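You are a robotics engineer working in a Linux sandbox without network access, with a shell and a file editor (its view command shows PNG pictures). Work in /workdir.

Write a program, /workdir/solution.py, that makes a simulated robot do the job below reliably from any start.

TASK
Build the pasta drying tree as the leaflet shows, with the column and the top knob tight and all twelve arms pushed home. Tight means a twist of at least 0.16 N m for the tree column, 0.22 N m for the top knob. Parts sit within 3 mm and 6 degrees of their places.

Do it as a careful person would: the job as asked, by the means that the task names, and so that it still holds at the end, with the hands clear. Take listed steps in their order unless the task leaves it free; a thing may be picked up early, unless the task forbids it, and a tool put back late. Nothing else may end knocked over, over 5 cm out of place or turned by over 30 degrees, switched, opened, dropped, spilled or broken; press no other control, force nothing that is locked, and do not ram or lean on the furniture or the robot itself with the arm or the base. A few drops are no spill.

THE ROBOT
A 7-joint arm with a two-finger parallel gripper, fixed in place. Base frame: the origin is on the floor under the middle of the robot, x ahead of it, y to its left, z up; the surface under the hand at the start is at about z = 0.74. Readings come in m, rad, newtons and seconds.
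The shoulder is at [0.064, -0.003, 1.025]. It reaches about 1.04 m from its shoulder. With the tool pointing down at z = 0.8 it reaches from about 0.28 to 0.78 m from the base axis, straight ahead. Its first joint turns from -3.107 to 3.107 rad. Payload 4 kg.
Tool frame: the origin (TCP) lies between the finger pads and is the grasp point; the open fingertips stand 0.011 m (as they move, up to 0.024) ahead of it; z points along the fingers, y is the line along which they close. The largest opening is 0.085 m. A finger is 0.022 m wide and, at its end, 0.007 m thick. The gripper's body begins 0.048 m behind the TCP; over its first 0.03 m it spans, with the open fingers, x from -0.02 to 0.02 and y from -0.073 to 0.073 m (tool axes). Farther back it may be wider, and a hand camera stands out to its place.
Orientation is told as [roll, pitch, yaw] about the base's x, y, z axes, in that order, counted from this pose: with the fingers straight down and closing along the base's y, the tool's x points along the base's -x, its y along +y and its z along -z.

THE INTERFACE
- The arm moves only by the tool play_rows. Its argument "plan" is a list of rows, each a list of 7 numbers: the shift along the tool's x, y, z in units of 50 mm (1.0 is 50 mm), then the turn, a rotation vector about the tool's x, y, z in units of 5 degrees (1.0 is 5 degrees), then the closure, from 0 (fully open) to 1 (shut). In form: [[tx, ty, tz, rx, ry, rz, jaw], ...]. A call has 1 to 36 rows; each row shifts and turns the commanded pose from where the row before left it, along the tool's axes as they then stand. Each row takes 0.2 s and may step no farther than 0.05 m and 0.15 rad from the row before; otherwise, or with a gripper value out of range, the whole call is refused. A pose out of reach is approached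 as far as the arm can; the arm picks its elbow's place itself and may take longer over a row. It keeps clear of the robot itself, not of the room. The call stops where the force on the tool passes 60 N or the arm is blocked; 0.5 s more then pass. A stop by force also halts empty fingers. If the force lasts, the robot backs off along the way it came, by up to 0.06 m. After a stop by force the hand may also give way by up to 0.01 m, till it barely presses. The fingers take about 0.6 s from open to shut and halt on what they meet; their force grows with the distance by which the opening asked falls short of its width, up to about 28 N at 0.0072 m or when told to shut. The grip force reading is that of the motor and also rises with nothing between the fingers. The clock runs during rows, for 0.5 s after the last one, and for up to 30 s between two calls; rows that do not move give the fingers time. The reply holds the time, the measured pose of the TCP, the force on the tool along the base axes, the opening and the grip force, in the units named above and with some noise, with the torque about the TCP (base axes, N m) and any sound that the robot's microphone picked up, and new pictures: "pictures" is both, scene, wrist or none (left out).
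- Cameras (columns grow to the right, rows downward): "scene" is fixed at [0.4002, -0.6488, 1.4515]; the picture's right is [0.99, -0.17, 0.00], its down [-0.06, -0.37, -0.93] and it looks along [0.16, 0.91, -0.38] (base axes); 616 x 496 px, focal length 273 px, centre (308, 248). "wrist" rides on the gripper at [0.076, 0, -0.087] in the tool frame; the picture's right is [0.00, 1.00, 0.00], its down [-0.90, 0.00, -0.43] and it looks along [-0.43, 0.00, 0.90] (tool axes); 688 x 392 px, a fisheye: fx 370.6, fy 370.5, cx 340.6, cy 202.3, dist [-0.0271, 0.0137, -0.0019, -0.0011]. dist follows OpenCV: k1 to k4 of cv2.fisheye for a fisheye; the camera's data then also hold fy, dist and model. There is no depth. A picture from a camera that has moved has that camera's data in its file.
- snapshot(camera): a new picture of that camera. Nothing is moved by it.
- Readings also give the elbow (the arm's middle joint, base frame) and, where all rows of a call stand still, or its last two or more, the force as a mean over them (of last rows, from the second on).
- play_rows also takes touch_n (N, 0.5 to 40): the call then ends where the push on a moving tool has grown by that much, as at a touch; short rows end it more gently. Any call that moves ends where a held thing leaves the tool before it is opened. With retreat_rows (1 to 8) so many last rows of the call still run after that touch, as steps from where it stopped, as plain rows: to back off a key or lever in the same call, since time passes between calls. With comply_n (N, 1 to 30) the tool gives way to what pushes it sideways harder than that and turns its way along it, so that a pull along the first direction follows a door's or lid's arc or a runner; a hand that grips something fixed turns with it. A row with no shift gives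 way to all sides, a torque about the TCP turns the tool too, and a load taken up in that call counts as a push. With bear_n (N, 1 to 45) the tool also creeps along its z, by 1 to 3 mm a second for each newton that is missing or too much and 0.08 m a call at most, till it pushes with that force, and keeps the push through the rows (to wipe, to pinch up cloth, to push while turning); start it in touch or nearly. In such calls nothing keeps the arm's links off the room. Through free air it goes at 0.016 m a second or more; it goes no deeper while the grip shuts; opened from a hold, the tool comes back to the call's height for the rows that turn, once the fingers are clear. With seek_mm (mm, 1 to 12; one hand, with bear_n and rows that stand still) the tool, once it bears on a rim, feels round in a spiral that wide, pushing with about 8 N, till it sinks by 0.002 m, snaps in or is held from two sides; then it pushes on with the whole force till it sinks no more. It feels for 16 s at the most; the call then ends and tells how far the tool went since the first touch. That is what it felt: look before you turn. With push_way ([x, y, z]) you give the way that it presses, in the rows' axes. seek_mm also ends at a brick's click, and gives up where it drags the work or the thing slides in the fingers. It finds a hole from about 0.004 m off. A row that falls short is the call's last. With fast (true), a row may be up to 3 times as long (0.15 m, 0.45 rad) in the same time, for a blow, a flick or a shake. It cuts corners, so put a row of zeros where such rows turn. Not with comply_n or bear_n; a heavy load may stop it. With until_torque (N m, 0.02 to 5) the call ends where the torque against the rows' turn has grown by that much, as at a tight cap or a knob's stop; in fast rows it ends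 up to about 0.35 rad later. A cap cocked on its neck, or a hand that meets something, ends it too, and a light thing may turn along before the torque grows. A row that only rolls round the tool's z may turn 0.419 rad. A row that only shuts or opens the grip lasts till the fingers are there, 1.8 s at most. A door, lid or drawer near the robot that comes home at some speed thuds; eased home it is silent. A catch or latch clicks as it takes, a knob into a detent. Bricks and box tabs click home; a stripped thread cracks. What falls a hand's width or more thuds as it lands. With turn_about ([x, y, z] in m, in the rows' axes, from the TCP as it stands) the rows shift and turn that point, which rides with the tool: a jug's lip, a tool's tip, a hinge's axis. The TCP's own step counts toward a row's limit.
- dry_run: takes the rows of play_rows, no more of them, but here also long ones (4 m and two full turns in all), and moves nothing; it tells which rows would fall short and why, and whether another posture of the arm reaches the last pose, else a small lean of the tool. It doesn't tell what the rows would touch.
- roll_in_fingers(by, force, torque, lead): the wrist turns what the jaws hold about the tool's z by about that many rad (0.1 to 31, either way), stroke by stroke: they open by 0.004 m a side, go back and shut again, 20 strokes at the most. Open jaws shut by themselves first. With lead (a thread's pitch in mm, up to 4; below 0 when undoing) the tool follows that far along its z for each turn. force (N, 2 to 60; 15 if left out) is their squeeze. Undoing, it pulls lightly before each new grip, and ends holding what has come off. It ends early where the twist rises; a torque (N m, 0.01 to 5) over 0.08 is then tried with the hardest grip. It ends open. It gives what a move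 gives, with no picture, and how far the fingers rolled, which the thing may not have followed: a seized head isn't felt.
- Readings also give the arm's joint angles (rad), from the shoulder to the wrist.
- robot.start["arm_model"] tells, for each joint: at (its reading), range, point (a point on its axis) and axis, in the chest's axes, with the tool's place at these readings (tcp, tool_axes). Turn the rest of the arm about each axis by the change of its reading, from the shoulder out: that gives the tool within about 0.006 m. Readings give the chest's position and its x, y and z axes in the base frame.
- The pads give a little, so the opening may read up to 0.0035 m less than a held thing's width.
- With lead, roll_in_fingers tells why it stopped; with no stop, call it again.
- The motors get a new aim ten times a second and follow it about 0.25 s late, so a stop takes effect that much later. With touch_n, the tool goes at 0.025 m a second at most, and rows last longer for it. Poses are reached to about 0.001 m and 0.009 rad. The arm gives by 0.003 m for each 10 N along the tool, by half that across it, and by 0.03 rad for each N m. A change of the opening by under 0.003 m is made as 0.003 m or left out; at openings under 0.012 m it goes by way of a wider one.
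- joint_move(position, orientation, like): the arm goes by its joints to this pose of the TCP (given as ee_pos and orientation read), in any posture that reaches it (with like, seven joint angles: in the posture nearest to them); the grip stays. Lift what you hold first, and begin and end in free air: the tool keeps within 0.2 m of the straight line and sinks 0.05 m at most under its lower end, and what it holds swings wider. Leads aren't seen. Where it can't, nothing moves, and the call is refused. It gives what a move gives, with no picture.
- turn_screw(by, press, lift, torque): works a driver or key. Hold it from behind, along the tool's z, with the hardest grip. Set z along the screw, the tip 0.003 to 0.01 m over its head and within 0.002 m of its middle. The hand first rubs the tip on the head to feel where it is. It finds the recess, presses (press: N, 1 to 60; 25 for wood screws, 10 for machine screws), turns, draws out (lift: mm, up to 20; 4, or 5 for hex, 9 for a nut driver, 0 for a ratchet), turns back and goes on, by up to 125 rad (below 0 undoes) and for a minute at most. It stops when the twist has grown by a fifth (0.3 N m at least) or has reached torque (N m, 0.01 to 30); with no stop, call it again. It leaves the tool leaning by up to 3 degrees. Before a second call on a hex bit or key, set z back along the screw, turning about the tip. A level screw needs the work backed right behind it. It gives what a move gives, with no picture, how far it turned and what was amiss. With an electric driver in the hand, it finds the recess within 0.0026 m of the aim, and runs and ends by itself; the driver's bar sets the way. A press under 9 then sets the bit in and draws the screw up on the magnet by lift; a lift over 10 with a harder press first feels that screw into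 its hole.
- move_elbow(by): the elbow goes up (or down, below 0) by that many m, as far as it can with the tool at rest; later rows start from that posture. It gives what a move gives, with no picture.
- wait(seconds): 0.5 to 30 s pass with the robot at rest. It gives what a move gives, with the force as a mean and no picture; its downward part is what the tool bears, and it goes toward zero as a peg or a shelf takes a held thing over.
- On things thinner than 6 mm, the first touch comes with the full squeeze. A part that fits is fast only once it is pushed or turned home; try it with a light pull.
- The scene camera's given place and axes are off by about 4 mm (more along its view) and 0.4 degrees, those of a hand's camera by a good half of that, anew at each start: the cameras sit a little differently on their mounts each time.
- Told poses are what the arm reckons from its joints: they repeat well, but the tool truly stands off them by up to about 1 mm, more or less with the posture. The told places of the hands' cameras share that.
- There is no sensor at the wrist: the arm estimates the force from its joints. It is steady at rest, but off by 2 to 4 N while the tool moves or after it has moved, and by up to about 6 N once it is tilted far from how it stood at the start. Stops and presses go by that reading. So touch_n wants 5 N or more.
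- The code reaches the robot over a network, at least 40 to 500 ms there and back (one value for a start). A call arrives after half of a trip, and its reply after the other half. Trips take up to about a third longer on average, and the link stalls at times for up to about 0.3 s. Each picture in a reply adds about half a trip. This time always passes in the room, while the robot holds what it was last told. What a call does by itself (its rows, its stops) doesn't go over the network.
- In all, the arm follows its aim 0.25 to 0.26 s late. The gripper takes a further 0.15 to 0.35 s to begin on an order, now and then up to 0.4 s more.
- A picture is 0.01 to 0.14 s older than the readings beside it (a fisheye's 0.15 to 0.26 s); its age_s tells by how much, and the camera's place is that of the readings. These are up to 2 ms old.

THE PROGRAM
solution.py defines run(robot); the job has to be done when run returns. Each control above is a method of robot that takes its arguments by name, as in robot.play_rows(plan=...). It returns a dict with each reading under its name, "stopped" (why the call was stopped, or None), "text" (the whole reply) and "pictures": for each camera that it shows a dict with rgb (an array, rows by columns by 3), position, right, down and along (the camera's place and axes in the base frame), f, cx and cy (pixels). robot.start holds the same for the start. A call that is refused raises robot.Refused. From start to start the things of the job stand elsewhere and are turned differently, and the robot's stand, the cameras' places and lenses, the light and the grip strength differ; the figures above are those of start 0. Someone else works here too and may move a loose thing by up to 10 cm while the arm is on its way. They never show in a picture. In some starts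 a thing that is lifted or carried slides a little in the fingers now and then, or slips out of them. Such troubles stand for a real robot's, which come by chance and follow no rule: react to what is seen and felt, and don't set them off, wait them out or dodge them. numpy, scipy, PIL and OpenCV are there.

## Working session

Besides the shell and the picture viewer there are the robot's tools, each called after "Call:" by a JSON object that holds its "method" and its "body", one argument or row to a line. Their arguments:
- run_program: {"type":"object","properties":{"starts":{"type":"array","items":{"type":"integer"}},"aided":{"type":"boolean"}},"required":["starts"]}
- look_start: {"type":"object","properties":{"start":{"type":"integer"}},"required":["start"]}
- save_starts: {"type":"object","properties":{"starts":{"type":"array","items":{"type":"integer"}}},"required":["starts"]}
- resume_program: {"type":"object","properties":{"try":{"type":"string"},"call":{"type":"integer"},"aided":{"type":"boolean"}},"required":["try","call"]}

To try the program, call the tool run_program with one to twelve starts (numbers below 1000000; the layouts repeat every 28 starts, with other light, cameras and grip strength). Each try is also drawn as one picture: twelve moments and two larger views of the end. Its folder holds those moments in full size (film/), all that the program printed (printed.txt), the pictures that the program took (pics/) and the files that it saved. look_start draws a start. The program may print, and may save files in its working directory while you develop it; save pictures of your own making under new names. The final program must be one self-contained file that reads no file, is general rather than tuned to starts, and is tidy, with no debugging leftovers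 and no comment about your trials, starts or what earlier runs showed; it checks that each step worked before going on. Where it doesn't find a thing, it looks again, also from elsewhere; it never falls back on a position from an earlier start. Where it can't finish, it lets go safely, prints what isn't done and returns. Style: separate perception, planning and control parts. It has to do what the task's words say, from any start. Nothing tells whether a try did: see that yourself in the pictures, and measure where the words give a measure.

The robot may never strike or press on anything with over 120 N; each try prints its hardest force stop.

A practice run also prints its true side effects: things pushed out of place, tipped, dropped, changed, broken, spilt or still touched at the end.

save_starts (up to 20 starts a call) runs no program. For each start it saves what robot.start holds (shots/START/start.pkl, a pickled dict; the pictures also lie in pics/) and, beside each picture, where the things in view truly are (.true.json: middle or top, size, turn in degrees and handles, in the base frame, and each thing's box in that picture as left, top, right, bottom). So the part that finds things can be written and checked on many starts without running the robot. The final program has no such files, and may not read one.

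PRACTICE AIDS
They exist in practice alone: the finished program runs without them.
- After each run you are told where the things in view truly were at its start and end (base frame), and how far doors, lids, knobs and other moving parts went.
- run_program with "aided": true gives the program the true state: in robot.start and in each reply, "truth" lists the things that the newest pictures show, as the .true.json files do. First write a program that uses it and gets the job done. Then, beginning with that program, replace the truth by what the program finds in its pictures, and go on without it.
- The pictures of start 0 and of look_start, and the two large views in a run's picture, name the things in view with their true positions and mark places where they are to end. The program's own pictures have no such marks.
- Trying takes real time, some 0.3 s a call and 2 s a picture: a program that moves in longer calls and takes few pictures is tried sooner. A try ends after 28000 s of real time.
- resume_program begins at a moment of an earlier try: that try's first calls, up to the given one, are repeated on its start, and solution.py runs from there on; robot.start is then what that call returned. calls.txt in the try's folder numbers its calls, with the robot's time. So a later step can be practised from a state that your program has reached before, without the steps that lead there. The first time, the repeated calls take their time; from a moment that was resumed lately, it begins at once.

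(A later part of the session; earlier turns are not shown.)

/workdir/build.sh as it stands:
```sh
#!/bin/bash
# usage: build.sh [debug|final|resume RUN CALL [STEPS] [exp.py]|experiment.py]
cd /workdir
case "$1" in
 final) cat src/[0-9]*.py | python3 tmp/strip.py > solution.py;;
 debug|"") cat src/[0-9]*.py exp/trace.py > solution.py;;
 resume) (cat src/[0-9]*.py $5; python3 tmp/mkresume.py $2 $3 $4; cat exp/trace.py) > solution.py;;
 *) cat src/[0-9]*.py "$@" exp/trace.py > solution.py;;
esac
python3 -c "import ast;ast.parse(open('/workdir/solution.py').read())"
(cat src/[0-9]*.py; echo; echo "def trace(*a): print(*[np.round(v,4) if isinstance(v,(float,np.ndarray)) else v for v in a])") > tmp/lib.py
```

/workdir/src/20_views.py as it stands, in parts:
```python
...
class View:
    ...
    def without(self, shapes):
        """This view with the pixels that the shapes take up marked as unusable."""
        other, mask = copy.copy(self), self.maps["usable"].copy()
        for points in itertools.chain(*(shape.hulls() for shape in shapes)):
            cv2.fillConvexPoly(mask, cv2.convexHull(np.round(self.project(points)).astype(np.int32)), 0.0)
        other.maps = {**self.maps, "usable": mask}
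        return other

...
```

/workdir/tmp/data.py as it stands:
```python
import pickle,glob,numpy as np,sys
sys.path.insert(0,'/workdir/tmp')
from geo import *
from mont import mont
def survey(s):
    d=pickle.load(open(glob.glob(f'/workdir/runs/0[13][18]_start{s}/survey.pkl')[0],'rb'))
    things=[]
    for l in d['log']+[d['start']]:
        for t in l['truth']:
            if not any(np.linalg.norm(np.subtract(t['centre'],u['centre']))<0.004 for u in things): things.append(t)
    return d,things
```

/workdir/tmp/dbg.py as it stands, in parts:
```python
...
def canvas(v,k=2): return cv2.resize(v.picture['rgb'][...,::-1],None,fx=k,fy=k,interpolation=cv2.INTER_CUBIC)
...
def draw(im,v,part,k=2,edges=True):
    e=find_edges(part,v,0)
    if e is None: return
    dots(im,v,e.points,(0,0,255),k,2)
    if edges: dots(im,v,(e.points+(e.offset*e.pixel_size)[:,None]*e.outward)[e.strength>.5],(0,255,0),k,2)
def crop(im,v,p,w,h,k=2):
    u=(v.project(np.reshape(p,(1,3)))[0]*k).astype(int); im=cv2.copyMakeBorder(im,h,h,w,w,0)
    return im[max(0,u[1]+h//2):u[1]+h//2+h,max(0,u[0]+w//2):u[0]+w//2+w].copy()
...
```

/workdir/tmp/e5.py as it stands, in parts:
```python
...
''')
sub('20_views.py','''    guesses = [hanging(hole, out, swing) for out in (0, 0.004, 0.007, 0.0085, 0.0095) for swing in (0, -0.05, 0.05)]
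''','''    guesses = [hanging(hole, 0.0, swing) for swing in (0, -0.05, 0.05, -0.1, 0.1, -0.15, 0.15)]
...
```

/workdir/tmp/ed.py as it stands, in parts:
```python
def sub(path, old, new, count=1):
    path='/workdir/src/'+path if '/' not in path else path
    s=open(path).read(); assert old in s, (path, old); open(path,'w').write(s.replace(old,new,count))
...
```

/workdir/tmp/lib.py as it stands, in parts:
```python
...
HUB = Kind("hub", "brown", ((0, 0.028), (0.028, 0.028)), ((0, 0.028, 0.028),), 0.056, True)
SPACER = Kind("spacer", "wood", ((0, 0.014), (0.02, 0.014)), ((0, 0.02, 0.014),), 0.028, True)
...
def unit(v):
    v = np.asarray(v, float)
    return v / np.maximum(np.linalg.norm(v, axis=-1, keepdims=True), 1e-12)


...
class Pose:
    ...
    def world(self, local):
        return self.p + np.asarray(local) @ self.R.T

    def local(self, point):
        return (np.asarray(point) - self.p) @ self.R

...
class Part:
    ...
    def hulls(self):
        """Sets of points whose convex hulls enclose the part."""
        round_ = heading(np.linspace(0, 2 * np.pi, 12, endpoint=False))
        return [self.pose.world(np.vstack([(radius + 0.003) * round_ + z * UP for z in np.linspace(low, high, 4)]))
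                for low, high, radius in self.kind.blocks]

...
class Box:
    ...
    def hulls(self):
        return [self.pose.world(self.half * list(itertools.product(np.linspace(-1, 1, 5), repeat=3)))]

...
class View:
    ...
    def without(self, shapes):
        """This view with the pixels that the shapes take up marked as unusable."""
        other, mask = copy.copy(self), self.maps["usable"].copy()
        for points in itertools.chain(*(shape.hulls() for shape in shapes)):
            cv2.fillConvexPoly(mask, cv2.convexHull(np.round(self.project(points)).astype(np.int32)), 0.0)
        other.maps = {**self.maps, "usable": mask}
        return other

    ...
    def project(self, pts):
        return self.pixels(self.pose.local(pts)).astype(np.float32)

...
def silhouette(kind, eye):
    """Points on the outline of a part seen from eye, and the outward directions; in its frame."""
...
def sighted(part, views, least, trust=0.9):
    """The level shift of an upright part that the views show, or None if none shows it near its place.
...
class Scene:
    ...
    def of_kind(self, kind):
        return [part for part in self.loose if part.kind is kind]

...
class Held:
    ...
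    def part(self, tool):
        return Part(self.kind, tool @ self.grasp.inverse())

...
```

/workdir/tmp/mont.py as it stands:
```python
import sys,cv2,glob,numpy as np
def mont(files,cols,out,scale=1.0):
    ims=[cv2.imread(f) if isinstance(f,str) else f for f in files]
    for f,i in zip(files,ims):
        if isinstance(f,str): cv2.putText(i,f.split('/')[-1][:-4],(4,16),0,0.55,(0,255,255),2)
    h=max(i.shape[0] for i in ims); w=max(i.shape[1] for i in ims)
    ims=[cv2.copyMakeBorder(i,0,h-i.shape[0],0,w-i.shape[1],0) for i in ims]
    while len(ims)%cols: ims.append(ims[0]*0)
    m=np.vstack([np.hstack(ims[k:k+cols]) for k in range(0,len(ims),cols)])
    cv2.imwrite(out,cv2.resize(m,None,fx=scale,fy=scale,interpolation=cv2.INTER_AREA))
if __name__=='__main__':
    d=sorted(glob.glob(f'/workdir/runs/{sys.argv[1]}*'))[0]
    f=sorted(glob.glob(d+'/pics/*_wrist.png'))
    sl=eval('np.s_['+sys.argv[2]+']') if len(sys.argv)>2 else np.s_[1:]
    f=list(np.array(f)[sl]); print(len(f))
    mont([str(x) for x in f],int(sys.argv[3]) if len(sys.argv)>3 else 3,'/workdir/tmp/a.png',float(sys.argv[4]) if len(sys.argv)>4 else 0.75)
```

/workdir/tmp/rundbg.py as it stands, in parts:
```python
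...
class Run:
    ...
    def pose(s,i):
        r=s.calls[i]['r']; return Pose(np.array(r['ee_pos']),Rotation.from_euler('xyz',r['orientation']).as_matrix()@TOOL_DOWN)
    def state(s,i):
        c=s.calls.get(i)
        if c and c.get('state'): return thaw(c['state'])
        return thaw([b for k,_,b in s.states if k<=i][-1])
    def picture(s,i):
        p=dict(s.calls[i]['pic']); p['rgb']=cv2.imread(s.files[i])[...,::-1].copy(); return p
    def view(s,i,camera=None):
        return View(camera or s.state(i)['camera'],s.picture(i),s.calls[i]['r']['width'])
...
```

```bash
cd /workdir; cat src/30_finding.py
```

```text
# ======================================================================================
# Perception: finding things on the table
# ======================================================================================

class TopView:
    """The colour maps of several views, laid on level grids over an upright box."""

    def __init__(self, views, area, cell):
        self.views, self.area, self.cell = views, area, cell
        xs, ys = (np.arange(-half, half, cell) for half in area.half[:2])
        self.places = area.pose.world(np.stack([*np.meshgrid(xs, ys), np.zeros((len(ys), len(xs)))], -1))

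    def layer(self, name, z, spread=0.3):
        """A map at height z; a small spread prefers the views that look straight down."""
        pts, total, weight = self.places * (1, 1, 0) + z * UP, 0.0, 1e-9
        for view in self.views:
            pixels, eye = view.project(pts), view.pose.p
            aside = level_distance(pts, eye) / (eye[2] - z)
            share = (view.read("usable", pixels) > 0.99) * (aside < 1.8) / (1 + (aside / spread) ** 4)
            total, weight = total + share * view.read(name, pixels), weight + share
        return (total / weight).astype(np.float32)

    def cells(self, length):
        return max(1, int(round(length / self.cell)))

    def ring_mean(self, layer, inner, outer):
        steps = np.arange(-self.cells(outer), self.cells(outer) + 1) * self.cell
        radius = np.hypot(*np.meshgrid(steps, steps))
        kernel = ((radius >= inner) & (radius <= outer)).astype(np.float32)
        return cv2.filter2D(layer, -1, kernel / kernel.sum())

    def box_mean(self, layer, length, width, along=0.0, across=0.0):
        """Means over boxes whose length runs along the rows, so far off each cell."""
        mean = cv2.blur(layer, (self.cells(length) | 1, self.cells(width) | 1))
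        return np.roll(mean, (-round(across / self.cell), -round(along / self.cell)), (0, 1))

    def best_turn(self, layer, measure, turns):
        """For each cell the best score of measure over the turns, and the bearing of that turn."""
        size = layer.shape[::-1]
        best, best_turn = np.full(layer.shape, -9, np.float32), np.zeros(layer.shape)
        for turn in turns:
            canvas = np.abs(about(2, turn)[:2, :2]) @ size + self.cells(0.06)
            warp = cv2.getRotationMatrix2D((size[0] / 2, size[1] / 2), np.degrees(turn), 1)
            warp[:, 2] += (canvas - size) / 2
            score = measure(cv2.warpAffine(layer, warp, tuple(canvas.astype(int))))
            score = cv2.warpAffine(score, warp, size, flags=cv2.INTER_LINEAR | cv2.WARP_INVERSE_MAP)
            best_turn[score > best] = turn
            best = np.maximum(best, score)
        return best, best_turn + bearing(self.area.pose.R[:, 0])

    def rectangles(self, layer, length, width, step):
        """For each cell how well a rectangle round it is filled and its rim is empty, and its bearing."""
        def filled(turned):
            sides = sum(self.box_mean(turned, length, 0.015, across=s * (width / 2 + 0.008)) for s in (-1, 1))
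            ends = sum(self.box_mean(turned, 0.015, width, along=s * (length / 2 + 0.008)) for s in (-1, 1))
            return self.box_mean(turned, length, width) - 0.08 * (sides + ends)

        return self.best_turn(layer, filled, np.radians(np.arange(0, 180, step)))

    def peaks(self, score, least, apart):
        """Cells of the local maxima, best first."""
        top = (score >= least) & (score == ndimage.maximum_filter(score, self.cells(2 * apart) | 1))
        chosen = []
        for cell in sorted(zip(*np.nonzero(top)), key=lambda c: -score[c]):
            if all(level_distance(self.places[cell], self.places[other]) > apart for other in chosen):
                chosen.append(cell)
        return chosen


def table_points(views, shoulder):
    """The places round the robot at which the views show bare table."""
    top = TopView(views, Box(upright(at_height(shoulder, TABLE_Z)), np.array([1.2, 1.2, 0])), 0.006)
    bare = ndimage.binary_opening(top.layer("table", TABLE_Z) > 0.5, iterations=2)
    return top.places[bare]


def find_table(views, shoulder):
    """The table top as a flat box whose x points away from the robot."""
    pts = table_points(views, shoulder) - at_height(shoulder, TABLE_Z)
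    if len(pts) < 3000:
        raise Trouble("the table was not found")
    bins = np.arange(-1.5, 1.5, 0.006)

    def counts(angle):
        return ndimage.gaussian_filter1d(np.histogram(pts @ heading(angle), bins)[0].astype(float), 1)

    angles = bearing(pts.mean(0)) + np.radians(np.arange(-45, 45, 0.5))
    yaw = max(angles, key=lambda angle: np.diff(counts(angle)).max())
    spans = [bins[:-1][c > 0.25 * c.max()][[0, -1]] + (0, 0.006) for c in (counts(yaw), counts(yaw + np.pi / 2))]
    frame = upright(at_height(shoulder, TABLE_Z), yaw)
    return Box(upright(frame.world([*np.mean(spans, 1), 0]), yaw), np.array([*np.ptp(spans, axis=1) / 2, 0]))


def find_leaflet(views, table):
    """The leaning board as a thin box whose x points away from its printed face, or None."""
    top = TopView(views, table, 0.004)

    def bottom_edge(white):
        behind = top.box_mean(white, 0.02, LEAFLET_WIDTH - 0.02, along=0.012)
        before = top.box_mean(white, 0.012, LEAFLET_WIDTH - 0.02, along=-0.008)
        beside = sum(top.box_mean(white, 0.012, 0.03, 0.008, side * (LEAFLET_WIDTH / 2 + 0.02)) for side in (-1, 1))
        return behind - before - 0.1 * beside

    score, yaw = top.best_turn(top.layer("white", TABLE_Z + 0.003), bottom_edge, np.radians(np.arange(-60, 61, 1.5)))
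    for cell in top.peaks(score, 0.4, 0.2):
        foot = Pose(top.places[cell], about(2, yaw[cell]) @ about(1, LEAFLET_LEAN))
        half = np.array([0.004, LEAFLET_WIDTH / 2 + 0.01, LEAFLET_HEIGHT / 2 + 0.005])
        return Box(foot @ upright((0.002, 0, LEAFLET_HEIGHT / 2)), half)
    return None


def find_racks(views, table):
    """The footprints of the racks as flat boxes whose x runs along the rails."""
    top = TopView(views, table, 0.003)
    score, yaw = top.rectangles(top.layer("wood", TABLE_Z + 0.012), RACK_LENGTH, RACK_WIDTH, 1.5)
    return [Box(upright(top.places[cell], yaw[cell]), np.array([RACK_LENGTH / 2, RACK_WIDTH / 2, 0]))
            for cell in top.peaks(score, 0.65, 0.14)]


class Finder:
    """Finds the parts that stand or lie on the table in some views."""

    def __init__(self, views, scene):
        self.views, self.scene = [view.without(scene.screens()) for view in views], scene
        self.top = TopView(self.views, Box(scene.table.pose, scene.table.half + 0.04), 0.002)
        self.on_table = scene.table.covers(self.top.places)
        self.off_racks = np.ones_like(self.on_table)
        for rack in scene.racks:
            self.off_racks &= ~rack.covers(self.top.places, 0.005)

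    def near_views(self, part):
        """The few views that show the most of a part from nearest by."""
        shares = [(view.shows(part.core()).mean(), view) for view in self.views]
        shares.sort(key=lambda pair: np.linalg.norm(pair[1].pose.p - part.middle) / (0.5 + pair[0]))
        return [view for share, view in shares if share > 0.3][:3]

    def confirmed(self, guesses, ways, least):
        """The guesses that fit edges."""
        parts = [fitted_lengthwise(guess, ways, views) for guess in guesses if (views := self.near_views(guess))]
        return self.distinct([part for part in parts if part.support >= least])

    @staticmethod
    def distinct(parts):
        """The parts, best first, without those that lie over or under a better one."""
        kept = []
        for part in sorted(parts, key=lambda p: -p.support):
            gaps = [np.sort(k.distance(part.core() * (1, 1, 0) + k.middle[2] * UP))[2] for k in kept]
            if min(gaps, default=1) > 0.001:
                kept.append(part)
        return kept

    def standing(self, kind, least=0.6):
        top = self.top
        if kind is COLUMN:
            wood = np.mean([top.layer("wood", TABLE_Z + z, 1.5) for z in (0.01, 0.06, 0.11)], 0)
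            score = top.ring_mean(wood, 0, 0.012) * self.off_racks - 0.3 * top.ring_mean(wood, 0.035, 0.05)
        else:
            layer = top.layer(kind.colour, TABLE_Z + 0.7 * kind.profile[-1][0])
            around = top.ring_mean(layer, kind.radius + 0.005, kind.radius + 0.011)
            score = top.ring_mean(layer, 0.006, 0.9 * kind.radius) - around
        cells = top.peaks(score * self.on_table, 0.45, kind.radius)[:8]
        guesses = [Part(kind, upright(at_height(top.places[cell], TABLE_Z))) for cell in cells]
        return self.confirmed(guesses, lambda _: sliding(0.006), least)

    def strays(self, kind):
        """Parts that have fallen: they may lie on their side, lean on something, or stand on a rack or the base."""
        top, width = self.top, 2 * np.median([radius for _, radius in kind.profile])
        score, yaw = top.rectangles(top.layer(kind.colour, TABLE_Z + width / 2), kind.profile[-1][0], width, 6)
        cells = top.peaks(score * self.on_table * (self.off_racks | (kind.colour != "wood")), 0.45, width)[:5]
        raised, tipped = [], []
        for cell in cells:
            ground = self.scene.ground(top.places[cell])
            raised += [Part(kind, upright(ground))]
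            tipped += [lying(kind, ground, yaw[cell] + k * np.pi / 4) for k in range(4 if kind.reversible else 8)]
        tipped = self.confirmed(raised + tipped, lambda part: floating(part, (0.006, 0.006, 0.003), 0.12), 0.55)
        return (self.confirmed(raised, lambda _: sliding(0.006), 0.6)
                + [replace(part, support=part.support - (0.2 if part.standing else 0.07)) for part in tipped])

    def all_of(self, kind, wanted):
        if kind is ARM:
            return self.arms()
        parts = self.standing(kind)
        sure = sum(part.support > (0.8 if kind.colour == "wood" else 0.95) for part in parts)
        return parts if sure >= wanted else self.distinct(parts + self.strays(kind))

    def arms(self):
        top, guesses = self.top, []

        def bar(lit):
            centre = top.box_mean(lit, 0.006, 0.006)
            flanks = np.maximum(np.roll(lit, top.cells(0.008), 0), np.roll(lit, -top.cells(0.008), 0))
            ridge = ramp((centre - top.box_mean(flanks, 0.006, 0.002)) / (centre + 30), 0.0, 0.14).astype(np.float32)
            beyond = sum(top.box_mean(ridge, 0.01, 0.002, along=s * (ARM.length / 2 + 0.008)) for s in (-1, 1))
            return top.box_mean(ridge, ARM.length - 0.004, 0.002) - 0.08 * beyond

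        for height, where in ((ARM.radius, self.on_table), (RACK_HEIGHT, ~self.off_racks)):
            score, yaw = top.best_turn(top.layer("lit wood", TABLE_Z + height), bar, np.radians(np.arange(0, 180, 3)))
            for cell in top.peaks(score * where, 0.45, 0.009)[:40]:
                guesses += self.resting(top.places[cell], yaw[cell])
        arms = self.confirmed([arm for arm in guesses if not self.scene.is_rail(arm)],
                              lambda arm: floating(arm, (0.006, 0.006, 0.003), 0.04), 0.4)
        arms = [laid_down(arm, views) for arm in arms if arm.middle[2] > TABLE_Z and (views := self.near_views(arm))]
        return [arm for arm in arms if not self.scene.is_rail(arm) and self.scene.table.covers(arm.middle, -0.012)]

    def resting(self, middle, yaw):
        """Guesses of how an arm seen at this place rests: on the table, on a rack, or across its edge."""
        ends = middle + np.outer((-1, 1), ARM.length / 2 * heading(yaw))
        spots = np.linspace(*ends, 9)
        raised = np.any([rack.covers(spots, 0.008) for rack in self.scene.racks] + [self.scene.on_base(spots)], 0)
        low, plate, high = ARM.radius, ARM.radius + RACK_FLOOR, RACK_HEIGHT
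        heights = [(low, low)]
        if any(rack.covers(middle) and np.abs(rack.pose.local(ends)[:, 1]).max() < RAIL_OFFSET - low
               for rack in self.scene.racks):
            heights = [(plate, plate)]
        elif raised[:4].any() and raised[5:].any():
            heights = [(high, high), (plate, plate), (plate, high + 0.006), (high + 0.006, plate)]
        elif raised.any():
            heights += [(low, h)[::1 if raised[5:].any() else -1] for h in (plate, high + 0.004, high + 0.016)]
        pairs = [ends * (1, 1, 0) + np.outer(TABLE_Z + np.array(pair), UP) for pair in heights]
        return [Part(ARM, Pose(one, axes_along(other - one))) for one, other in pairs]


@dataclass
class Scene:
    """All that is known about the room: the fixed things, the tree so far and the loose parts."""
    shoulder: np.ndarray
    table: Box = None
    leaflet: Box = None
    racks: list = field(default_factory=list)
    base: Part = None
    mounted: list = field(default_factory=list)     # support stays 0 until a part has been seen on the tree
    loose: list = field(default_factory=list)
    misses: list = field(default_factory=list)      # where a part was seen but could not be picked up

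    def trust(self, part):
        return part.support - 0.25 * sum(np.linalg.norm(miss - part.middle) < 0.012 for miss in self.misses)

    def of_kind(self, kind):
        return [part for part in self.loose if part.kind is kind]

    def built(self, *kinds):
        return [part for part in self.mounted if part.kind in kinds]

    def arms_of(self, hub):
        return [arm for arm in self.built(ARM) if abs(arm.pose.p[2] - hub.middle[2]) < HUB.length / 2]

    def free_holes(self, hub):
        arms = self.arms_of(hub)
        return [hole for hole in hole_poses(hub.pose) if all(arm.pose.axis @ hole.axis < 0.7 for arm in arms)]

    def protrusion(self, arm):
        """How far the inner end of a mounted arm is from the bottom of its hole."""
        return level_distance(arm.pose.p, self.base.pose.p) - HOLE_BOTTOM

    def standing_out(self, allowed):
        """The mounted arms that stand out by more than is allowed, the worst first."""
        return sorted((arm for arm in self.built(ARM) if self.protrusion(arm) > allowed), key=self.protrusion)[::-1]

    def is_rail(self, arm):
        """Whether what was taken for an arm is the rail of a rack."""
        for rack in self.racks:
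            ends = rack.pose.local([arm.pose.p, arm.reversed().p])
            along, across, _ = np.abs(ends.mean(0))
            if abs(across - RAIL_OFFSET) < 0.009 and np.ptp(ends[:, 1]) < 0.025 and along < RACK_LENGTH / 2 + 0.02:
                return True
        return False

    def on_base(self, pts):
        return level_distance(pts, self.base.pose.p) < BASE.radius if self.base else np.zeros(len(pts), bool)

    def ground(self, point):
        """The point under this one on which a part would rest."""
        on_rack = any(rack.covers(point) for rack in self.racks)
        return at_height(point, TABLE_Z + (BASE_HEIGHT if self.on_base(point[None])[0] else RACK_FLOOR * on_rack))

    def on_axis(self, z):
        return at_height(self.base.pose.p, z)

    def move_tree(self, shift=(0.0, 0.0), turn=0.0):
        centre = self.base.pose.p
        for part in [self.base] + self.mounted:
            part.pose = part.pose.turned(centre, turn * UP).shifted(at_height(shift, 0))

    def screens(self):
        """The tall things, which hide the table behind them; but not the leaflet's foot, where a part may lie."""
        board = [replace(self.leaflet, pose=self.leaflet.pose.advanced(0.025))] if self.leaflet else []
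        return self.mounted + self.of_kind(COLUMN) + board

    def woodwork(self):
        """The things that have the colour of an arm."""
        racks = [Box(rack.pose, rack.half + RACK_HEIGHT * UP) for rack in self.racks]
        return racks + [part for part in self.mounted + self.loose if part.kind.colour == ARM.colour]

    def near_edge(self):
        """The drop at the table's edge on the robot's side, as an obstacle for parts."""
        return Wall(self.table.pose.world(-self.table.half * (1, 0, 0)), self.table.pose.R[:, 0])

    def grounds(self):
        """What parts lie on; fingers may come very near to it."""
        floors = [Box(rack.pose, rack.half + RACK_FLOOR * UP) for rack in self.racks]
        return [Wall(TABLE_Z * UP, UP)] + floors

    def fixtures(self):
        """The robot's body, the leaflet, and the walls that may stand past the table's ends and far edge."""
        pose, half = self.table.pose, self.table.half
        walls = [Wall(pose.world(half * way), -pose.R @ way) for way in np.array([(1, 0, 0), (0, 1, 0), (0, -1, 0)])]
        robot = Box(upright(at_height(self.shoulder, TABLE_Z)), np.array([0.05, 0.05, 0.34]))
        return walls + [robot] + ([self.leaflet] if self.leaflet else [])

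    def uprights(self, *without):
        """All obstacles but the grounds and the parts named."""
        rails = [Box(rack.pose @ upright((0, side * RAIL_OFFSET, 0)), np.array([RACK_LENGTH / 2, 0.007, RACK_HEIGHT]))
                 for rack in self.racks for side in (-1, 1)]
        parts = [part for part in [self.base] + self.mounted + self.loose if part and part not in without]
        return self.fixtures() + rails + parts

    def obstacles(self, *without):
        return self.grounds() + self.uprights(*without)
```

```bash
cd /workdir/tmp; cat dbg.py; cat > t1.py <<'EOF'
from rundbg import *
r=Run('075_start626')
print([i for i in r.pics if 195<i<302])
ims=[]
for i in (200,225,274,298,201,226,275,299):
    if i not in r.pics: continue
    st=r.state(i); v=r.view(i); sp=st['scene'].of_kind(SPACER)
    print(i,[ (s.pose.p,s.support) for s in sp], r.pose(i).p, r.calls[i]['r']['width'])
    im=v.picture['rgb'].copy()
    m=(v.maps['usable']==0)
    im[m]=(im[m]*0.6+np.array([100,0,0])).clip(0,255)
    for s in sp:
        pts,_=silhouette(s.kind,s.pose.local(v.pose.p))
        for p in v.project(s.pose.world(pts)): cv2.circle(im,(int(p[0]),int(p[1])),1,(0,255,0),-1)
    ims.append(im)
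cv2.imwrite('o.png',np.vstack([np.hstack(ims[:2]),np.hstack(ims[2:4])])[...,::-1])
EOF
python3 t1.py
```

```text
import sys; sys.path.insert(0,'/workdir/tmp')
import data, geo
from mont import mont
from lib import *
import lib
np.set_printoptions(precision=4,suppress=True,linewidth=200)
def canvas(v,k=2): return cv2.resize(v.picture['rgb'][...,::-1],None,fx=k,fy=k,interpolation=cv2.INTER_CUBIC)
def dots(im,v,pts,col,k=2,r=1):
    for u in v.project(np.reshape(pts,(-1,3))): cv2.circle(im,(int((u[0]+.5)*k*16-8),int((u[1]+.5)*k*16-8)),r*16//2,col,-1,cv2.LINE_AA,4)
def draw(im,v,part,k=2,edges=True):
    e=find_edges(part,v,0)
    if e is None: return
    dots(im,v,e.points,(0,0,255),k,2)
    if edges: dots(im,v,(e.points+(e.offset*e.pixel_size)[:,None]*e.outward)[e.strength>.5],(0,255,0),k,2)
def crop(im,v,p,w,h,k=2):
    u=(v.project(np.reshape(p,(1,3)))[0]*k).astype(int); im=cv2.copyMakeBorder(im,h,h,w,w,0)
    return im[max(0,u[1]+h//2):u[1]+h//2+h,max(0,u[0]+w//2):u[0]+w//2+w].copy()
def svs(s):
    d,th=data.survey(s); cam=HandCamera(); cam.learn_tint([l['pic'] for l in d['log']])
    return [View(cam,l['pic'],0.085) for l in d['log']],th,d
import pickle
KINDS={k.name:k for k in (BASE,COLUMN,HUB,SPACER,KNOB,ARM)}
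def scene(s):
    sc,parts=pickle.load(open(f'/workdir/tmp/scene{s}.pkl','rb'))
    for p in parts: p.kind=KINDS[p.kind.name]
    sc.base=[p for p in parts if p.kind is BASE][0]
    sc.loose=[p for p in parts if p.kind is not BASE and (p.kind is not SPACER or p.support>0.6)]
    return sc,Kinematics(data.survey(s)[0]['start'])
def tree(sc):
    ax=sc.base.pose.p
    sc.mounted=[Part(COLUMN,upright(at_height(ax,TABLE_Z+BASE_HEIGHT)))]
    for l in range(3):
        sc.mounted+=[Part(HUB,upright(at_height(ax,hub_foot(l)))),Part(SPACER,upright(at_height(ax,hub_foot(l)+HUB.length)))]
    sc.mounted+=[Part(KNOB,upright(at_height(ax,hub_foot(3))))]
    sc.loose=sc.of_kind(ARM)
import glob
def cal(s):
    d=pickle.load(open(sorted(glob.glob(f'/workdir/runs/0[34][90]_start{s}/survey.pkl'))[-1],'rb'))
    cam=HandCamera(); cam.learn_tint([l['pic'] for l in d['log'] if l['tag']=='sweep'])
    things=[]
    for l in d['log']+[d['start']]:
        for t in l['truth']:
            if not any(np.linalg.norm(np.subtract(t['centre'],u['centre']))<0.004 for u in things): things.append(t)
    vs=[View(cam,l['pic'],l['opening']) for l in d['log']]
    for v,l in zip(vs,d['log']): v.tag=l['tag']
    return cam,vs,things,d
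[199, 201, 204, 206, 208, 210, 212, 214, 216, 218, 220, 222, 224, 226, 228, 230, 232, 234, 236, 238, 240, 242, 244, 246, 248, 250, 253, 255, 257, 259, 261, 263, 265, 267, 269, 271, 273, 275, 277, 279, 281, 283, 285, 287, 289, 291, 293, 295, 297, 299]
201 [(array([ 0.2726, -0.0956,  0.74  ]), 0.942432152029824)] [ 0.3228 -0.067   0.8327] 0.0504
226 [(array([ 0.2727, -0.095 ,  0.74  ]), 0.9780072053886728)] [ 0.3228 -0.0663  0.8338] 0.0504
275 [(array([ 0.2722, -0.0954,  0.74  ]), 0.944322453682768)] [ 0.3215 -0.0656  0.8333] 0.0504
299 [(array([ 0.2723, -0.0957,  0.74  ]), 0.9388614753659136)] [ 0.3216 -0.0675  0.8335] 0.0504
```

View /workdir/tmp/o.png

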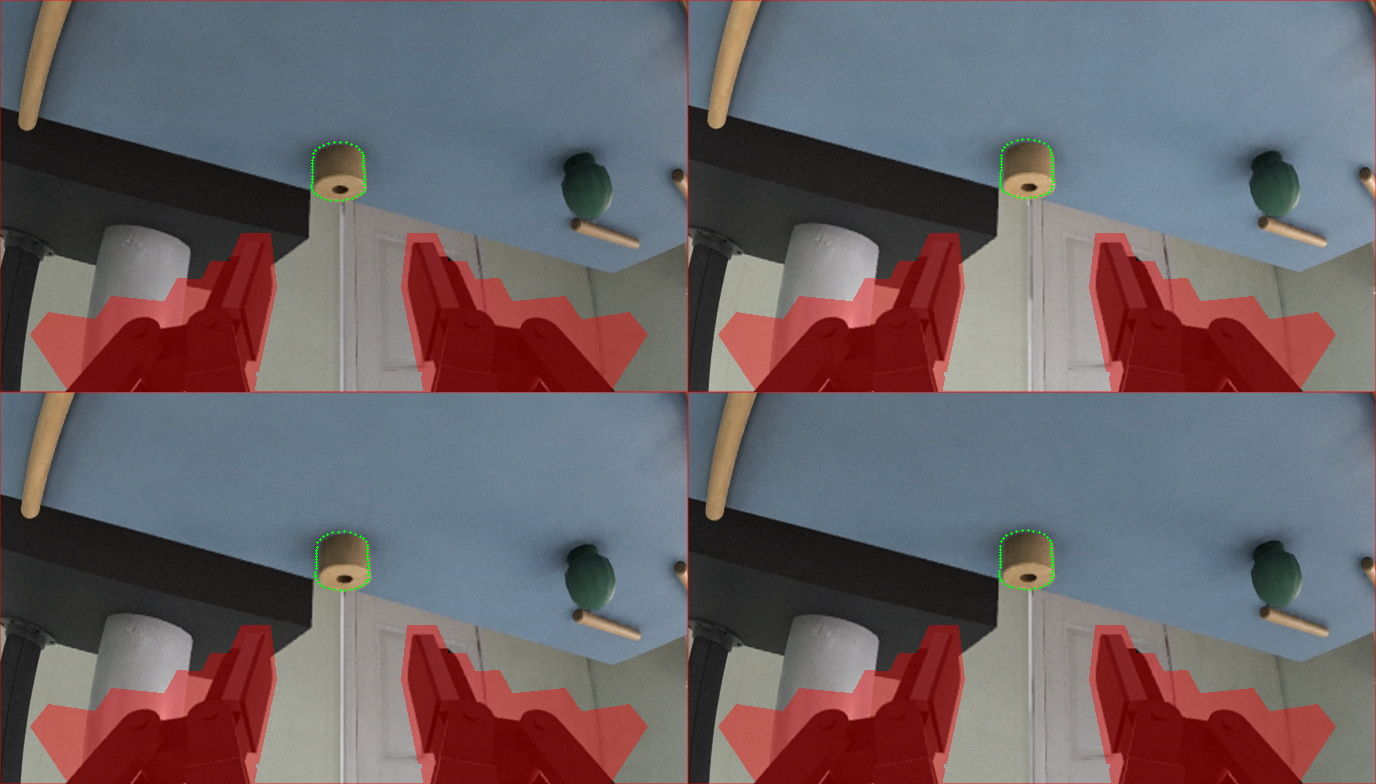

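```bash
cd /workdir/tmp; cat > t1.py <<'EOF'
from rundbg import *
r=Run('075_start626')
for i in (201,226,275,299):
    st=r.state(i); v=r.view(i)
    w=v.without(st['scene'].mounted)
    print(i,(v.maps['usable']>0).mean(),(w.maps['usable']>0).mean(),[round(float(unit(v.pose.local(h))[:,2].max()),2) for p in st['scene'].mounted for h in p.hulls()])
EOF
python3 t1.py; cat ed.py; grep -n -E "TROUBLE|sitting" ../runs/075_start616/trace.txt | cut -c1-200
```

```text
201 0.8172312529663028 0.3135641611295681 [-0.44, -0.56, -0.88, -0.91, -0.89, -0.95, -0.94, -0.95, -0.91]
226 0.8172312529663028 0.07447273967726625 [-0.43, -0.56, -0.88, -0.91, -0.89, -0.95, -0.94, -0.95, -0.91]
275 0.8172312529663028 0.06575180944470811 [-0.44, -0.56, -0.89, -0.91, -0.89, -0.96, -0.94, -0.95, -0.91]
299 0.8172312529663028 0.38255665638348363 [-0.45, -0.57, -0.88, -0.91, -0.89, -0.95, -0.94, -0.95, -0.9]
def sub(path, old, new, count=1):
    path='/workdir/src/'+path if '/' not in path else path
    s=open(path).read(); assert old in s, (path, old); open(path,'w').write(s.replace(old,new,count))
def between(path, a, b, new):
    path='/workdir/src/'+path if '/' not in path else path
    s=open(path).read(); i=s.index(a); j=s.index(b,i) if b else len(s); open(path,'w').write(s[:i]+new+s[j:])
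31:[87 360s c29] TROUBLE the hub is no longer where it was seen
163:[271 922s c49] TROUBLE the arm is no longer where it was seen
171:[295 971s c56] TROUBLE the arm is no longer where it was seen
179:[319 1018s c67] TROUBLE the arm is no longer where it was seen
191:[350 1078s c74]    sitting 0 [ 80.1  91.4 100. ] [-0.   0.1  0.8]
193:[352 1082s c74]    sitting 0 [ 64.8  92.9 100. ] [ 0.4 -0.3 -0.2]
210:[372 1111s c76]    sitting 48 [15.4 57.5] [-0.8 -2.9  0.2]
212:[372 1111s c76] TROUBLE the arm has shifted in the fingers
216:[387 1140s c77]    sitting 0 [100.   98.5 100. ] [ 0.5 -0.9  0.6]
218:[389 1145s c77]    sitting 0 [100.   98.6 100. ] [-0.   0.1  0.5]
235:[409 1176s c78]    sitting 0 [88.  60.1] [ 0.6  1.1 -0.6]
237:[412 1189s c80]    sitting 0 [100.   91.6 100. ] [-0.5 -1.3  0.6]
254:[432 1218s c80]    sitting 0 [100. 100. 100.] [-0.1 -0.3  0.1]
256:[434 1224s c81]    sitting 0 [ 92.7  98.3 100. ] [-0.1  0.8 -0.6]
277:[459 1260s c82]    sitting 0 [100.   99.7 100. ] [0.3 0.  0.1]
279:[461 1264s c82]    sitting 18 [ 33.4  91.8 100. ] [-0.3 -0.1 -0.1]
281:[461 1264s c82] TROUBLE the arm has shifted in the fingers
285:[476 1292s c84]    sitting 0 [ 80.6  95.  100. ] [ 0.2 -0.6  0.7]
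287:[478 1299s c85]    sitting 0 [ 86.2  91.8 100. ] [1.2 0.5 0.1]
304:[501 1339s c87] TROUBLE the fingers closed to 0 mm and not on the arm
315:[531 1391s c93]    sitting 0 [100. 100. 100.] [0.2 0.3 0.6]
317:[533 1399s c93]    sitting 0 [100.   88.5 100. ] [-0.   0.  -1.3]
338:[557 1432s c94]    sitting 0 [100. 100. 100.] [ 0.1 -0.  -0.1]
340:[559 1436s c95]    sitting 0 [100.  91. 100.] [ 0.1 -0.4 -0.3]
359:[582 1472s c96]    sitting 0 [95.2 87.3] [-0.6  1.1  0.4]
361:[584 1479s c96]    sitting 0 [100.   97.8 100. ] [ 0.4 -0.3 -1. ]
378:[604 1509s c98]    sitting 0 [100.   89.6 100. ] [-0.5 -0.  -0.8]
380:[606 1513s c98]    sitting 0 [ 38.5  72.3 100. ] [ 4.2  0.3 -0.3]
419:[675 1644s c112]    sitting 0 [100.  100.   31.6] [ 0.6 -0.7  0.2]
421:[675 1644s c112] TROUBLE the arm has shifted in the fingers
425:[691 1675s c114]    sitting 0 [100.   91.9 100. ] [ 0.1 -0.4  0.5]
427:[693 1682s c115]    sitting 0 [100. 100. 100.] [ 0.2  0.2 -0. ]
446:[715 1714s c116]    sitting 0 [100. 100.] [-0.1 -0.3 -0.1]
448:[717 1719s c116]    sitting 0 [ 96.6 100. ] [-0.6 -0.1  0.4]
467:[739 1752s c117]    sitting 0 [100. 100.] [ 0.4 -0.3 -0.2]
469:[741 1760s c118]    sitting 0 [96.1] [-0.5 -0.7  0. ]
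```

```bash
cd /workdir/tmp; cp -r ../src src_075; cat > e.py <<'EOF'
from ed import *
sub('20_views.py','''        """This view with the pixels that the shapes take up marked as unusable."""
        other, mask = copy.copy(self), self.maps["usable"].copy()
        for points in itertools.chain(*(shape.hulls() for shape in shapes)):
            cv2.fillConvexPoly(mask, cv2.convexHull(np.round(self.project(points)).astype(np.int32)), 0.0)
''','''        """This view with the pixels that the shapes take up marked as unusable; nothing behind it hides any."""
        other, mask = copy.copy(self), self.maps["usable"].copy()
        for points in itertools.chain(*(shape.hulls() for shape in shapes)):
            sights = unit(self.pose.local(points))
            if sights[:, 2].max() > 0:
                pixels = self.pixels(sights[sights[:, 2] > -0.7])
                cv2.fillConvexPoly(mask, cv2.convexHull(np.round(pixels).astype(np.int32)), 0.0)
''')
EOF
python3 e.py; cd ..; ./build.sh; cd tmp; cat > t1.py <<'EOF'
from rundbg import *
r=Run('075_start626')
for i in (201,226,275,299):
    st=r.state(i); v=r.view(i)
    w=v.without(st['scene'].mounted)
    print(i,(v.maps['usable']>0).mean(),(w.maps['usable']>0).mean())
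r=Run('075_start616')
ims=[]
for i in (87,271,295,319,372,461,675,499):
    i=max(k for k in r.pics if k<=i)
    st=r.state(i); v=r.view(i)
    w=v.without(st['scene'].mounted)
    im=v.picture['rgb'].copy()
    sp=list(st['scene'].loose)
    if st['held']: sp=[st['held'].part(r.pose(i))]
    for s in sp:
        if v.pose.local(s.middle)[2]<0: continue
        pts,_=silhouette(s.kind,s.pose.local(v.pose.p))
        for p in v.project(s.pose.world(pts))[::2]: cv2.circle(im,(int(p[0]),int(p[1])),1,(0,255,0),-1)
    cv2.putText(im,str(i),(5,20),0,0.7,(255,0,0),2)
    ims.append(im)
cv2.imwrite('o.png',np.vstack([np.hstack(ims[k:k+2]) for k in (0,2,4,6)])[...,::-1])
EOF
python3 t1.py; sed -n '26,34p;158,182p;298,306p' ../runs/075_start616/trace.txt | cut -c1-220
```

```text
201 0.8172312529663028 0.8172312529663028
226 0.8172312529663028 0.8172312529663028
275 0.8172312529663028 0.8172312529663028
299 0.8172312529663028 0.8172312529663028
[85 349s c24]    sighted tree 0.78 [ 0.2 -0.7  0.9]
[85 349s c24] tree [-0.1506 -0.2588  0.    ] [0.4369 0.2911 0.74  ]
[85 349s c24] STEP fitting the bottom hub
[85 349s c24] pick hub 1.05 lean 0.80 [ 7.9  0.  25.8]
[87 360s c29]    sighted hub 0.36 [ 0.1  1.7 -0.4]
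[87 360s c29] TROUBLE the hub is no longer where it was seen
[108 397s c30]    sighted tree 0.88 [ 0.3 -0.6  0.7]
[108 397s c30]    sighted tree 0.85 [0.  0.1 0.2]
[108 397s c30] tree [-0.2645  0.0378  0.    ] [0.4367 0.2912 0.74  ]
[267 911s c47] tree [-0.2784  0.0175  0.    ] [0.4359 0.292  0.74  ]
[267 911s c47]    yaw 0.71 0.41 29.22
[267 911s c47]    yaw 0.48 0.47 59.43
[267 911s c47]    yaw -0.94 0.43 87.31
[267 911s c47] STEP making room at the arms
[271 922s c49] TROUBLE the arm is no longer where it was seen
[291 953s c50]    sighted tree 0.88 [-0.6  1.  -0.6]
[291 953s c50]    sighted tree 0.91 [ 0.1  1.4 -0.7]
[291 953s c50] tree [ 0.4114 -0.3471  0.    ] [0.4363 0.2916 0.74  ]
[291 953s c50]    yaw -0.03 0.42 29.19
[291 953s c50]    yaw 0.14 0.42 59.57
[291 953s c50]    yaw 0.60 0.47 87.91
[291 953s c50] stock a1.00 a1.00 a0.99 a0.99 a0.99 a0.98 a0.97 a0.95 a0.93 a0.83 a0.46
[295 971s c56] TROUBLE the arm is no longer where it was seen
[315 1001s c57]    sighted tree 0.90 [ 0.2  1.1 -0.5]
[315 1001s c57]    sighted tree 0.91 [ 0.2  1.5 -0.9]
[315 1001s c57] tree [-0.2337 -0.021   0.    ] [0.4361 0.2916 0.74  ]
[315 1001s c57]    yaw -0.02 0.39 29.18
[315 1001s c57]    yaw -0.01 0.42 59.56
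[315 1001s c57]    yaw 0.07 0.47 87.99
[315 1001s c57] stock a1.00 a1.00 a1.00 a0.99 a0.99 a0.99 a0.96 a0.93 a0.87 a0.80 a0.73 a0.52
[319 1018s c67] TROUBLE the arm is no longer where it was seen
[340 1054s c68]    sighted tree 0.73 [ 0.1  1.7 -0.9]
[340 1054s c68]    sighted tree 0.88 [ 0.3  1.5 -0.7]
[340 1054s c68] tree [ 0.3117 -0.0541  0.    ] [0.4364 0.2915 0.74  ]
[486 1310s c85]    press -1.36 at -0.86 F [ 0.6  0.4 -1.2]
[489 1314s c85]    hanging 0.70 -0.38 3.46 -0.11
[489 1314s c85] STEP fitting arm 2 of the middle hub
[489 1314s c85] pick arm 1.56 lean 1.37 [17.2  0.  84.9]
[495 1330s c87] refit arm 0.48 [-32.3 -28.5  16.2] [0.7588 0.0562 0.7775]
[495 1330s c87]    anew 1.60 26.00 lean 1.37 [17.2  0.  84.9]
[501 1339s c87] TROUBLE the fingers closed to 0 mm and not on the arm
[521 1372s c88]    sighted tree 0.72 [ 0.2  0.2 -0.2]
[521 1372s c88]    sighted tree 0.92 [ 0.   1.4 -0.2]
```

View /workdir/tmp/o.png

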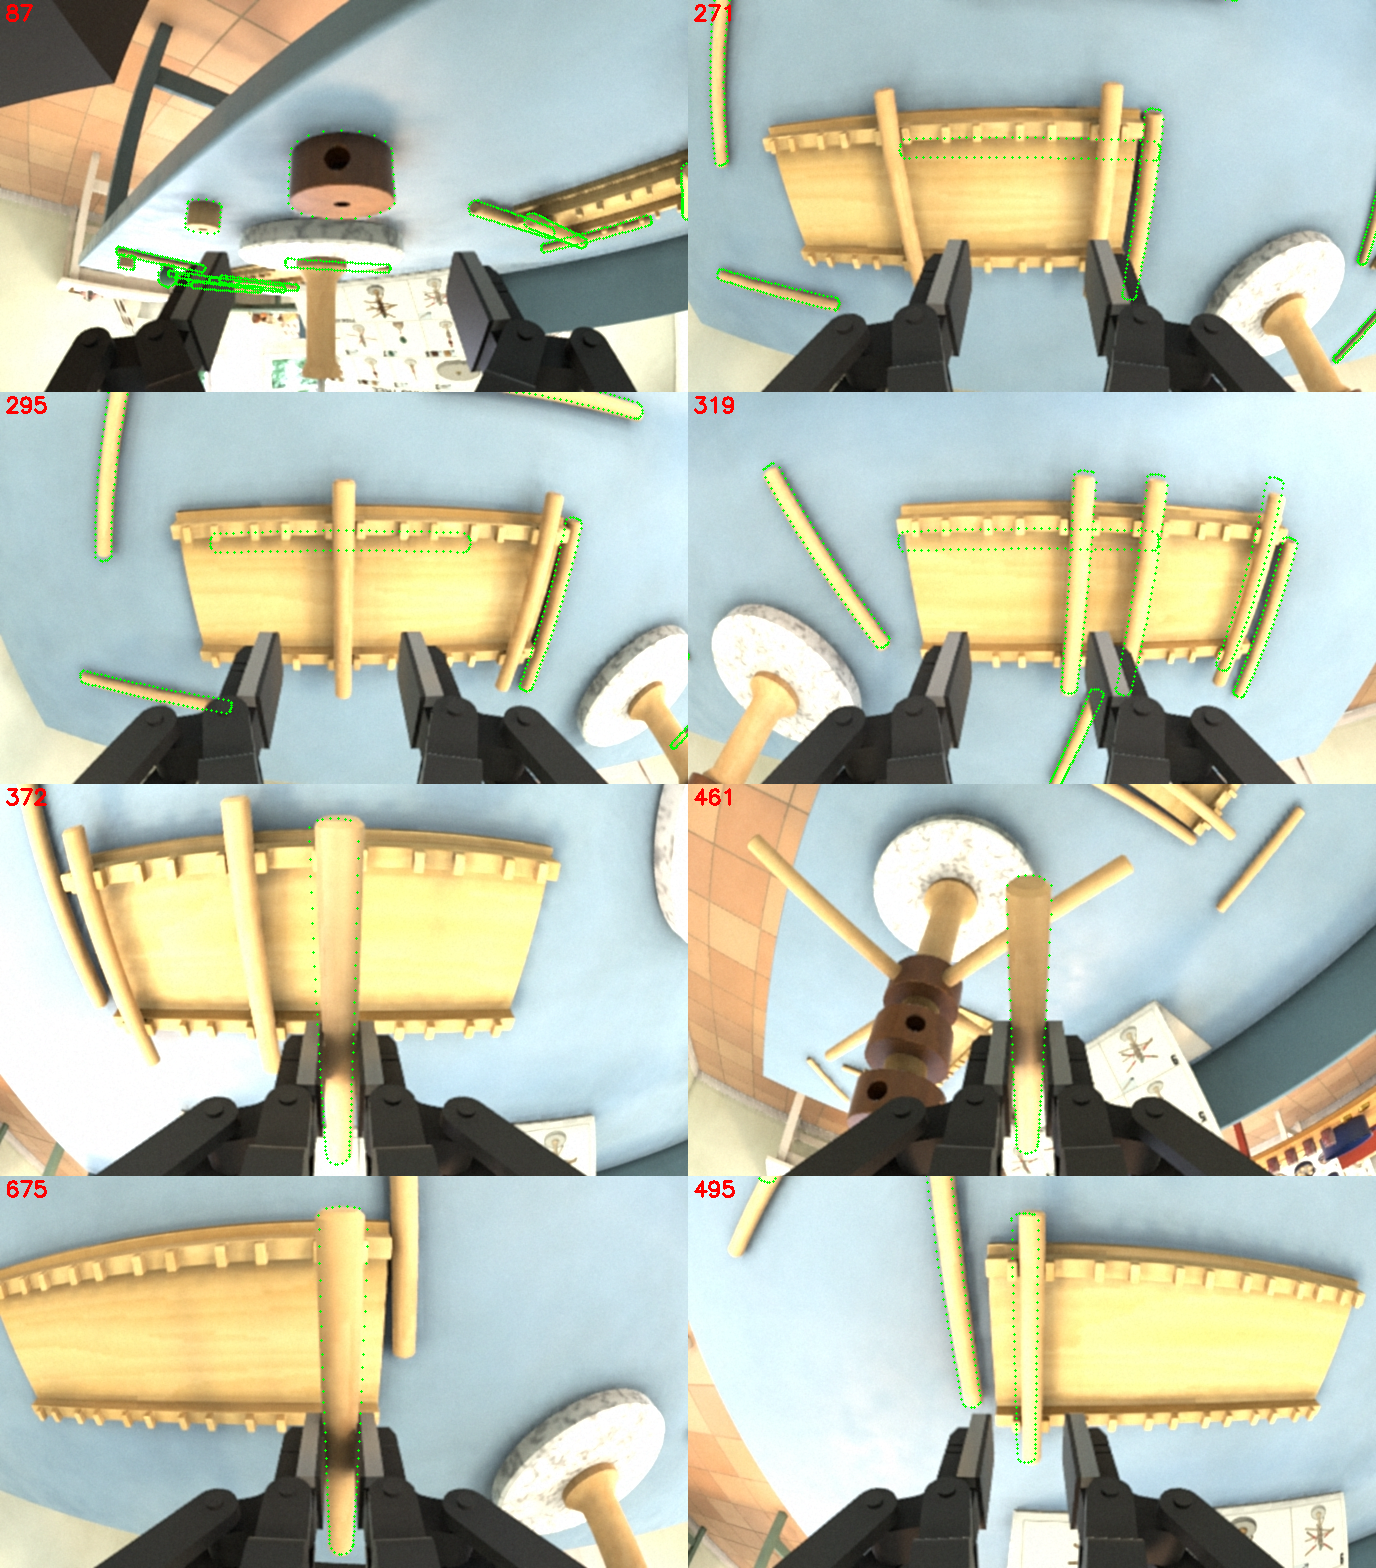

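```bash
cd /workdir/tmp; sed -n '1,8p;34,44p' ../runs/075_start616/trace.txt | cut -c1-220; cat > t1.py <<'EOF'
from rundbg import *
r=Run('075_start616')
st=r.state(87); v=r.view(87)
hub=min(st['scene'].of_kind(HUB),key=lambda h:np.linalg.norm(h.middle-r.pose(87).p))
w=v.without([t for t in st['scene'].mounted])
print(sighted(hub,[v],0.5),sighted(hub,[w],0.5))
im=canvas(v,3); draw(im,v,hub,3)
b=cv2.resize((v.maps['brown']*v.scales['brown']*255).astype(np.uint8),None,fx=3,fy=3)
u=cv2.resize((w.maps['usable']*w.scales['usable']*255).astype(np.uint8),None,fx=3,fy=3)
cv2.imwrite('o.png',np.hstack([crop(x,v,hub.middle,450,400,3) for x in (im,cv2.cvtColor(b,8),cv2.cvtColor(u,8))]))
print(v.picture['rgb'][200,340],v.picture['rgb'][192,330],v.picture['rgb'][170,310],v.camera.table_tint)
EOF
python3 t1.py
```

```text
[0 0s c0] STEP looking over the table
[17 32s c0] stock c0.96 h0.99 h0.98 h0.97 s0.96 s0.95 s0.94 k1.00 a1.00 a1.00 a0.98 a0.98 a0.96 a0.94 a0.90 a0.87 a0.84 a0.79 a0.78 a0.55
[28 65s c13] stock c0.86 h0.99 h0.98 h0.96 s0.98 s0.95 s0.94 k1.00 a1.00 a1.00 a0.99 a0.99 a0.98 a0.98 a0.98 a0.87 a0.83 a0.82 a0.79 a0.79
[28 65s c13] STEP setting the column on its stud
[28 65s c13] pick column 1.54 lean 0.85 [ 8.8  0.  70.7]
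[30 80s c23]    sighted column 0.89 [ 0.4  0.5 -0.9]
[30 80s c23] refit column 0.86 [0.1652 0.2855 0.    ] [0.5376 0.4644 0.88  ]
[30 80s c23]    anew 1.55 52.00 lean 0.85 [ 8.8  0.  70.7]
[108 397s c30] tree [-0.2645  0.0378  0.    ] [0.4367 0.2912 0.74  ]
[108 397s c30] stock h0.99 h0.99 h0.98 s0.90 s0.89 s0.83 k1.00 a1.00 a1.00 a0.99 a0.99 a0.99 a0.99 a0.98 a0.96 a0.90 a0.83 a0.56 a0.55
[108 397s c30] pick hub 1.05 lean 0.80 [ 7.9  0.  25.8]
[112 413s c40]    sighted hub 0.69 [ 0.4  1.8 -0.4]
[112 413s c40] refit hub 0.98 [ 0.1692 -0.3028  0.    ] [0.2422 0.3109 0.754 ]
[112 413s c40]    anew 1.05 78.00 lean 0.80 [ 7.9  0.  25.8]
[112 413s c40]    yaw -24.05 0.43 5.95
[118 427s c41] held hub 0.32 0.78 foot [-0.5 -0.1  2.7] tip 0.98 55.60
[118 427s c41]    sighted rod 0.88 [ 0.6  0.6 -0.4]
[120 429s c41] peck [0. 0. 0.] -1.78 [1.1 2.  0.3]
[123 433s c41] peck [ 1.5 -1.1  0. ] -15.58 [ 2.2  1.4 -1.4]
   sighted hub 0.3606 [ 0.1408  1.7001 -0.3716]
   sighted hub 0.3606 [ 0.1408  1.7001 -0.3716]
None None
[227 173 135] [236 175 134] [73 56 42] (-0.02884817123413086, -0.12893342971801758)
```

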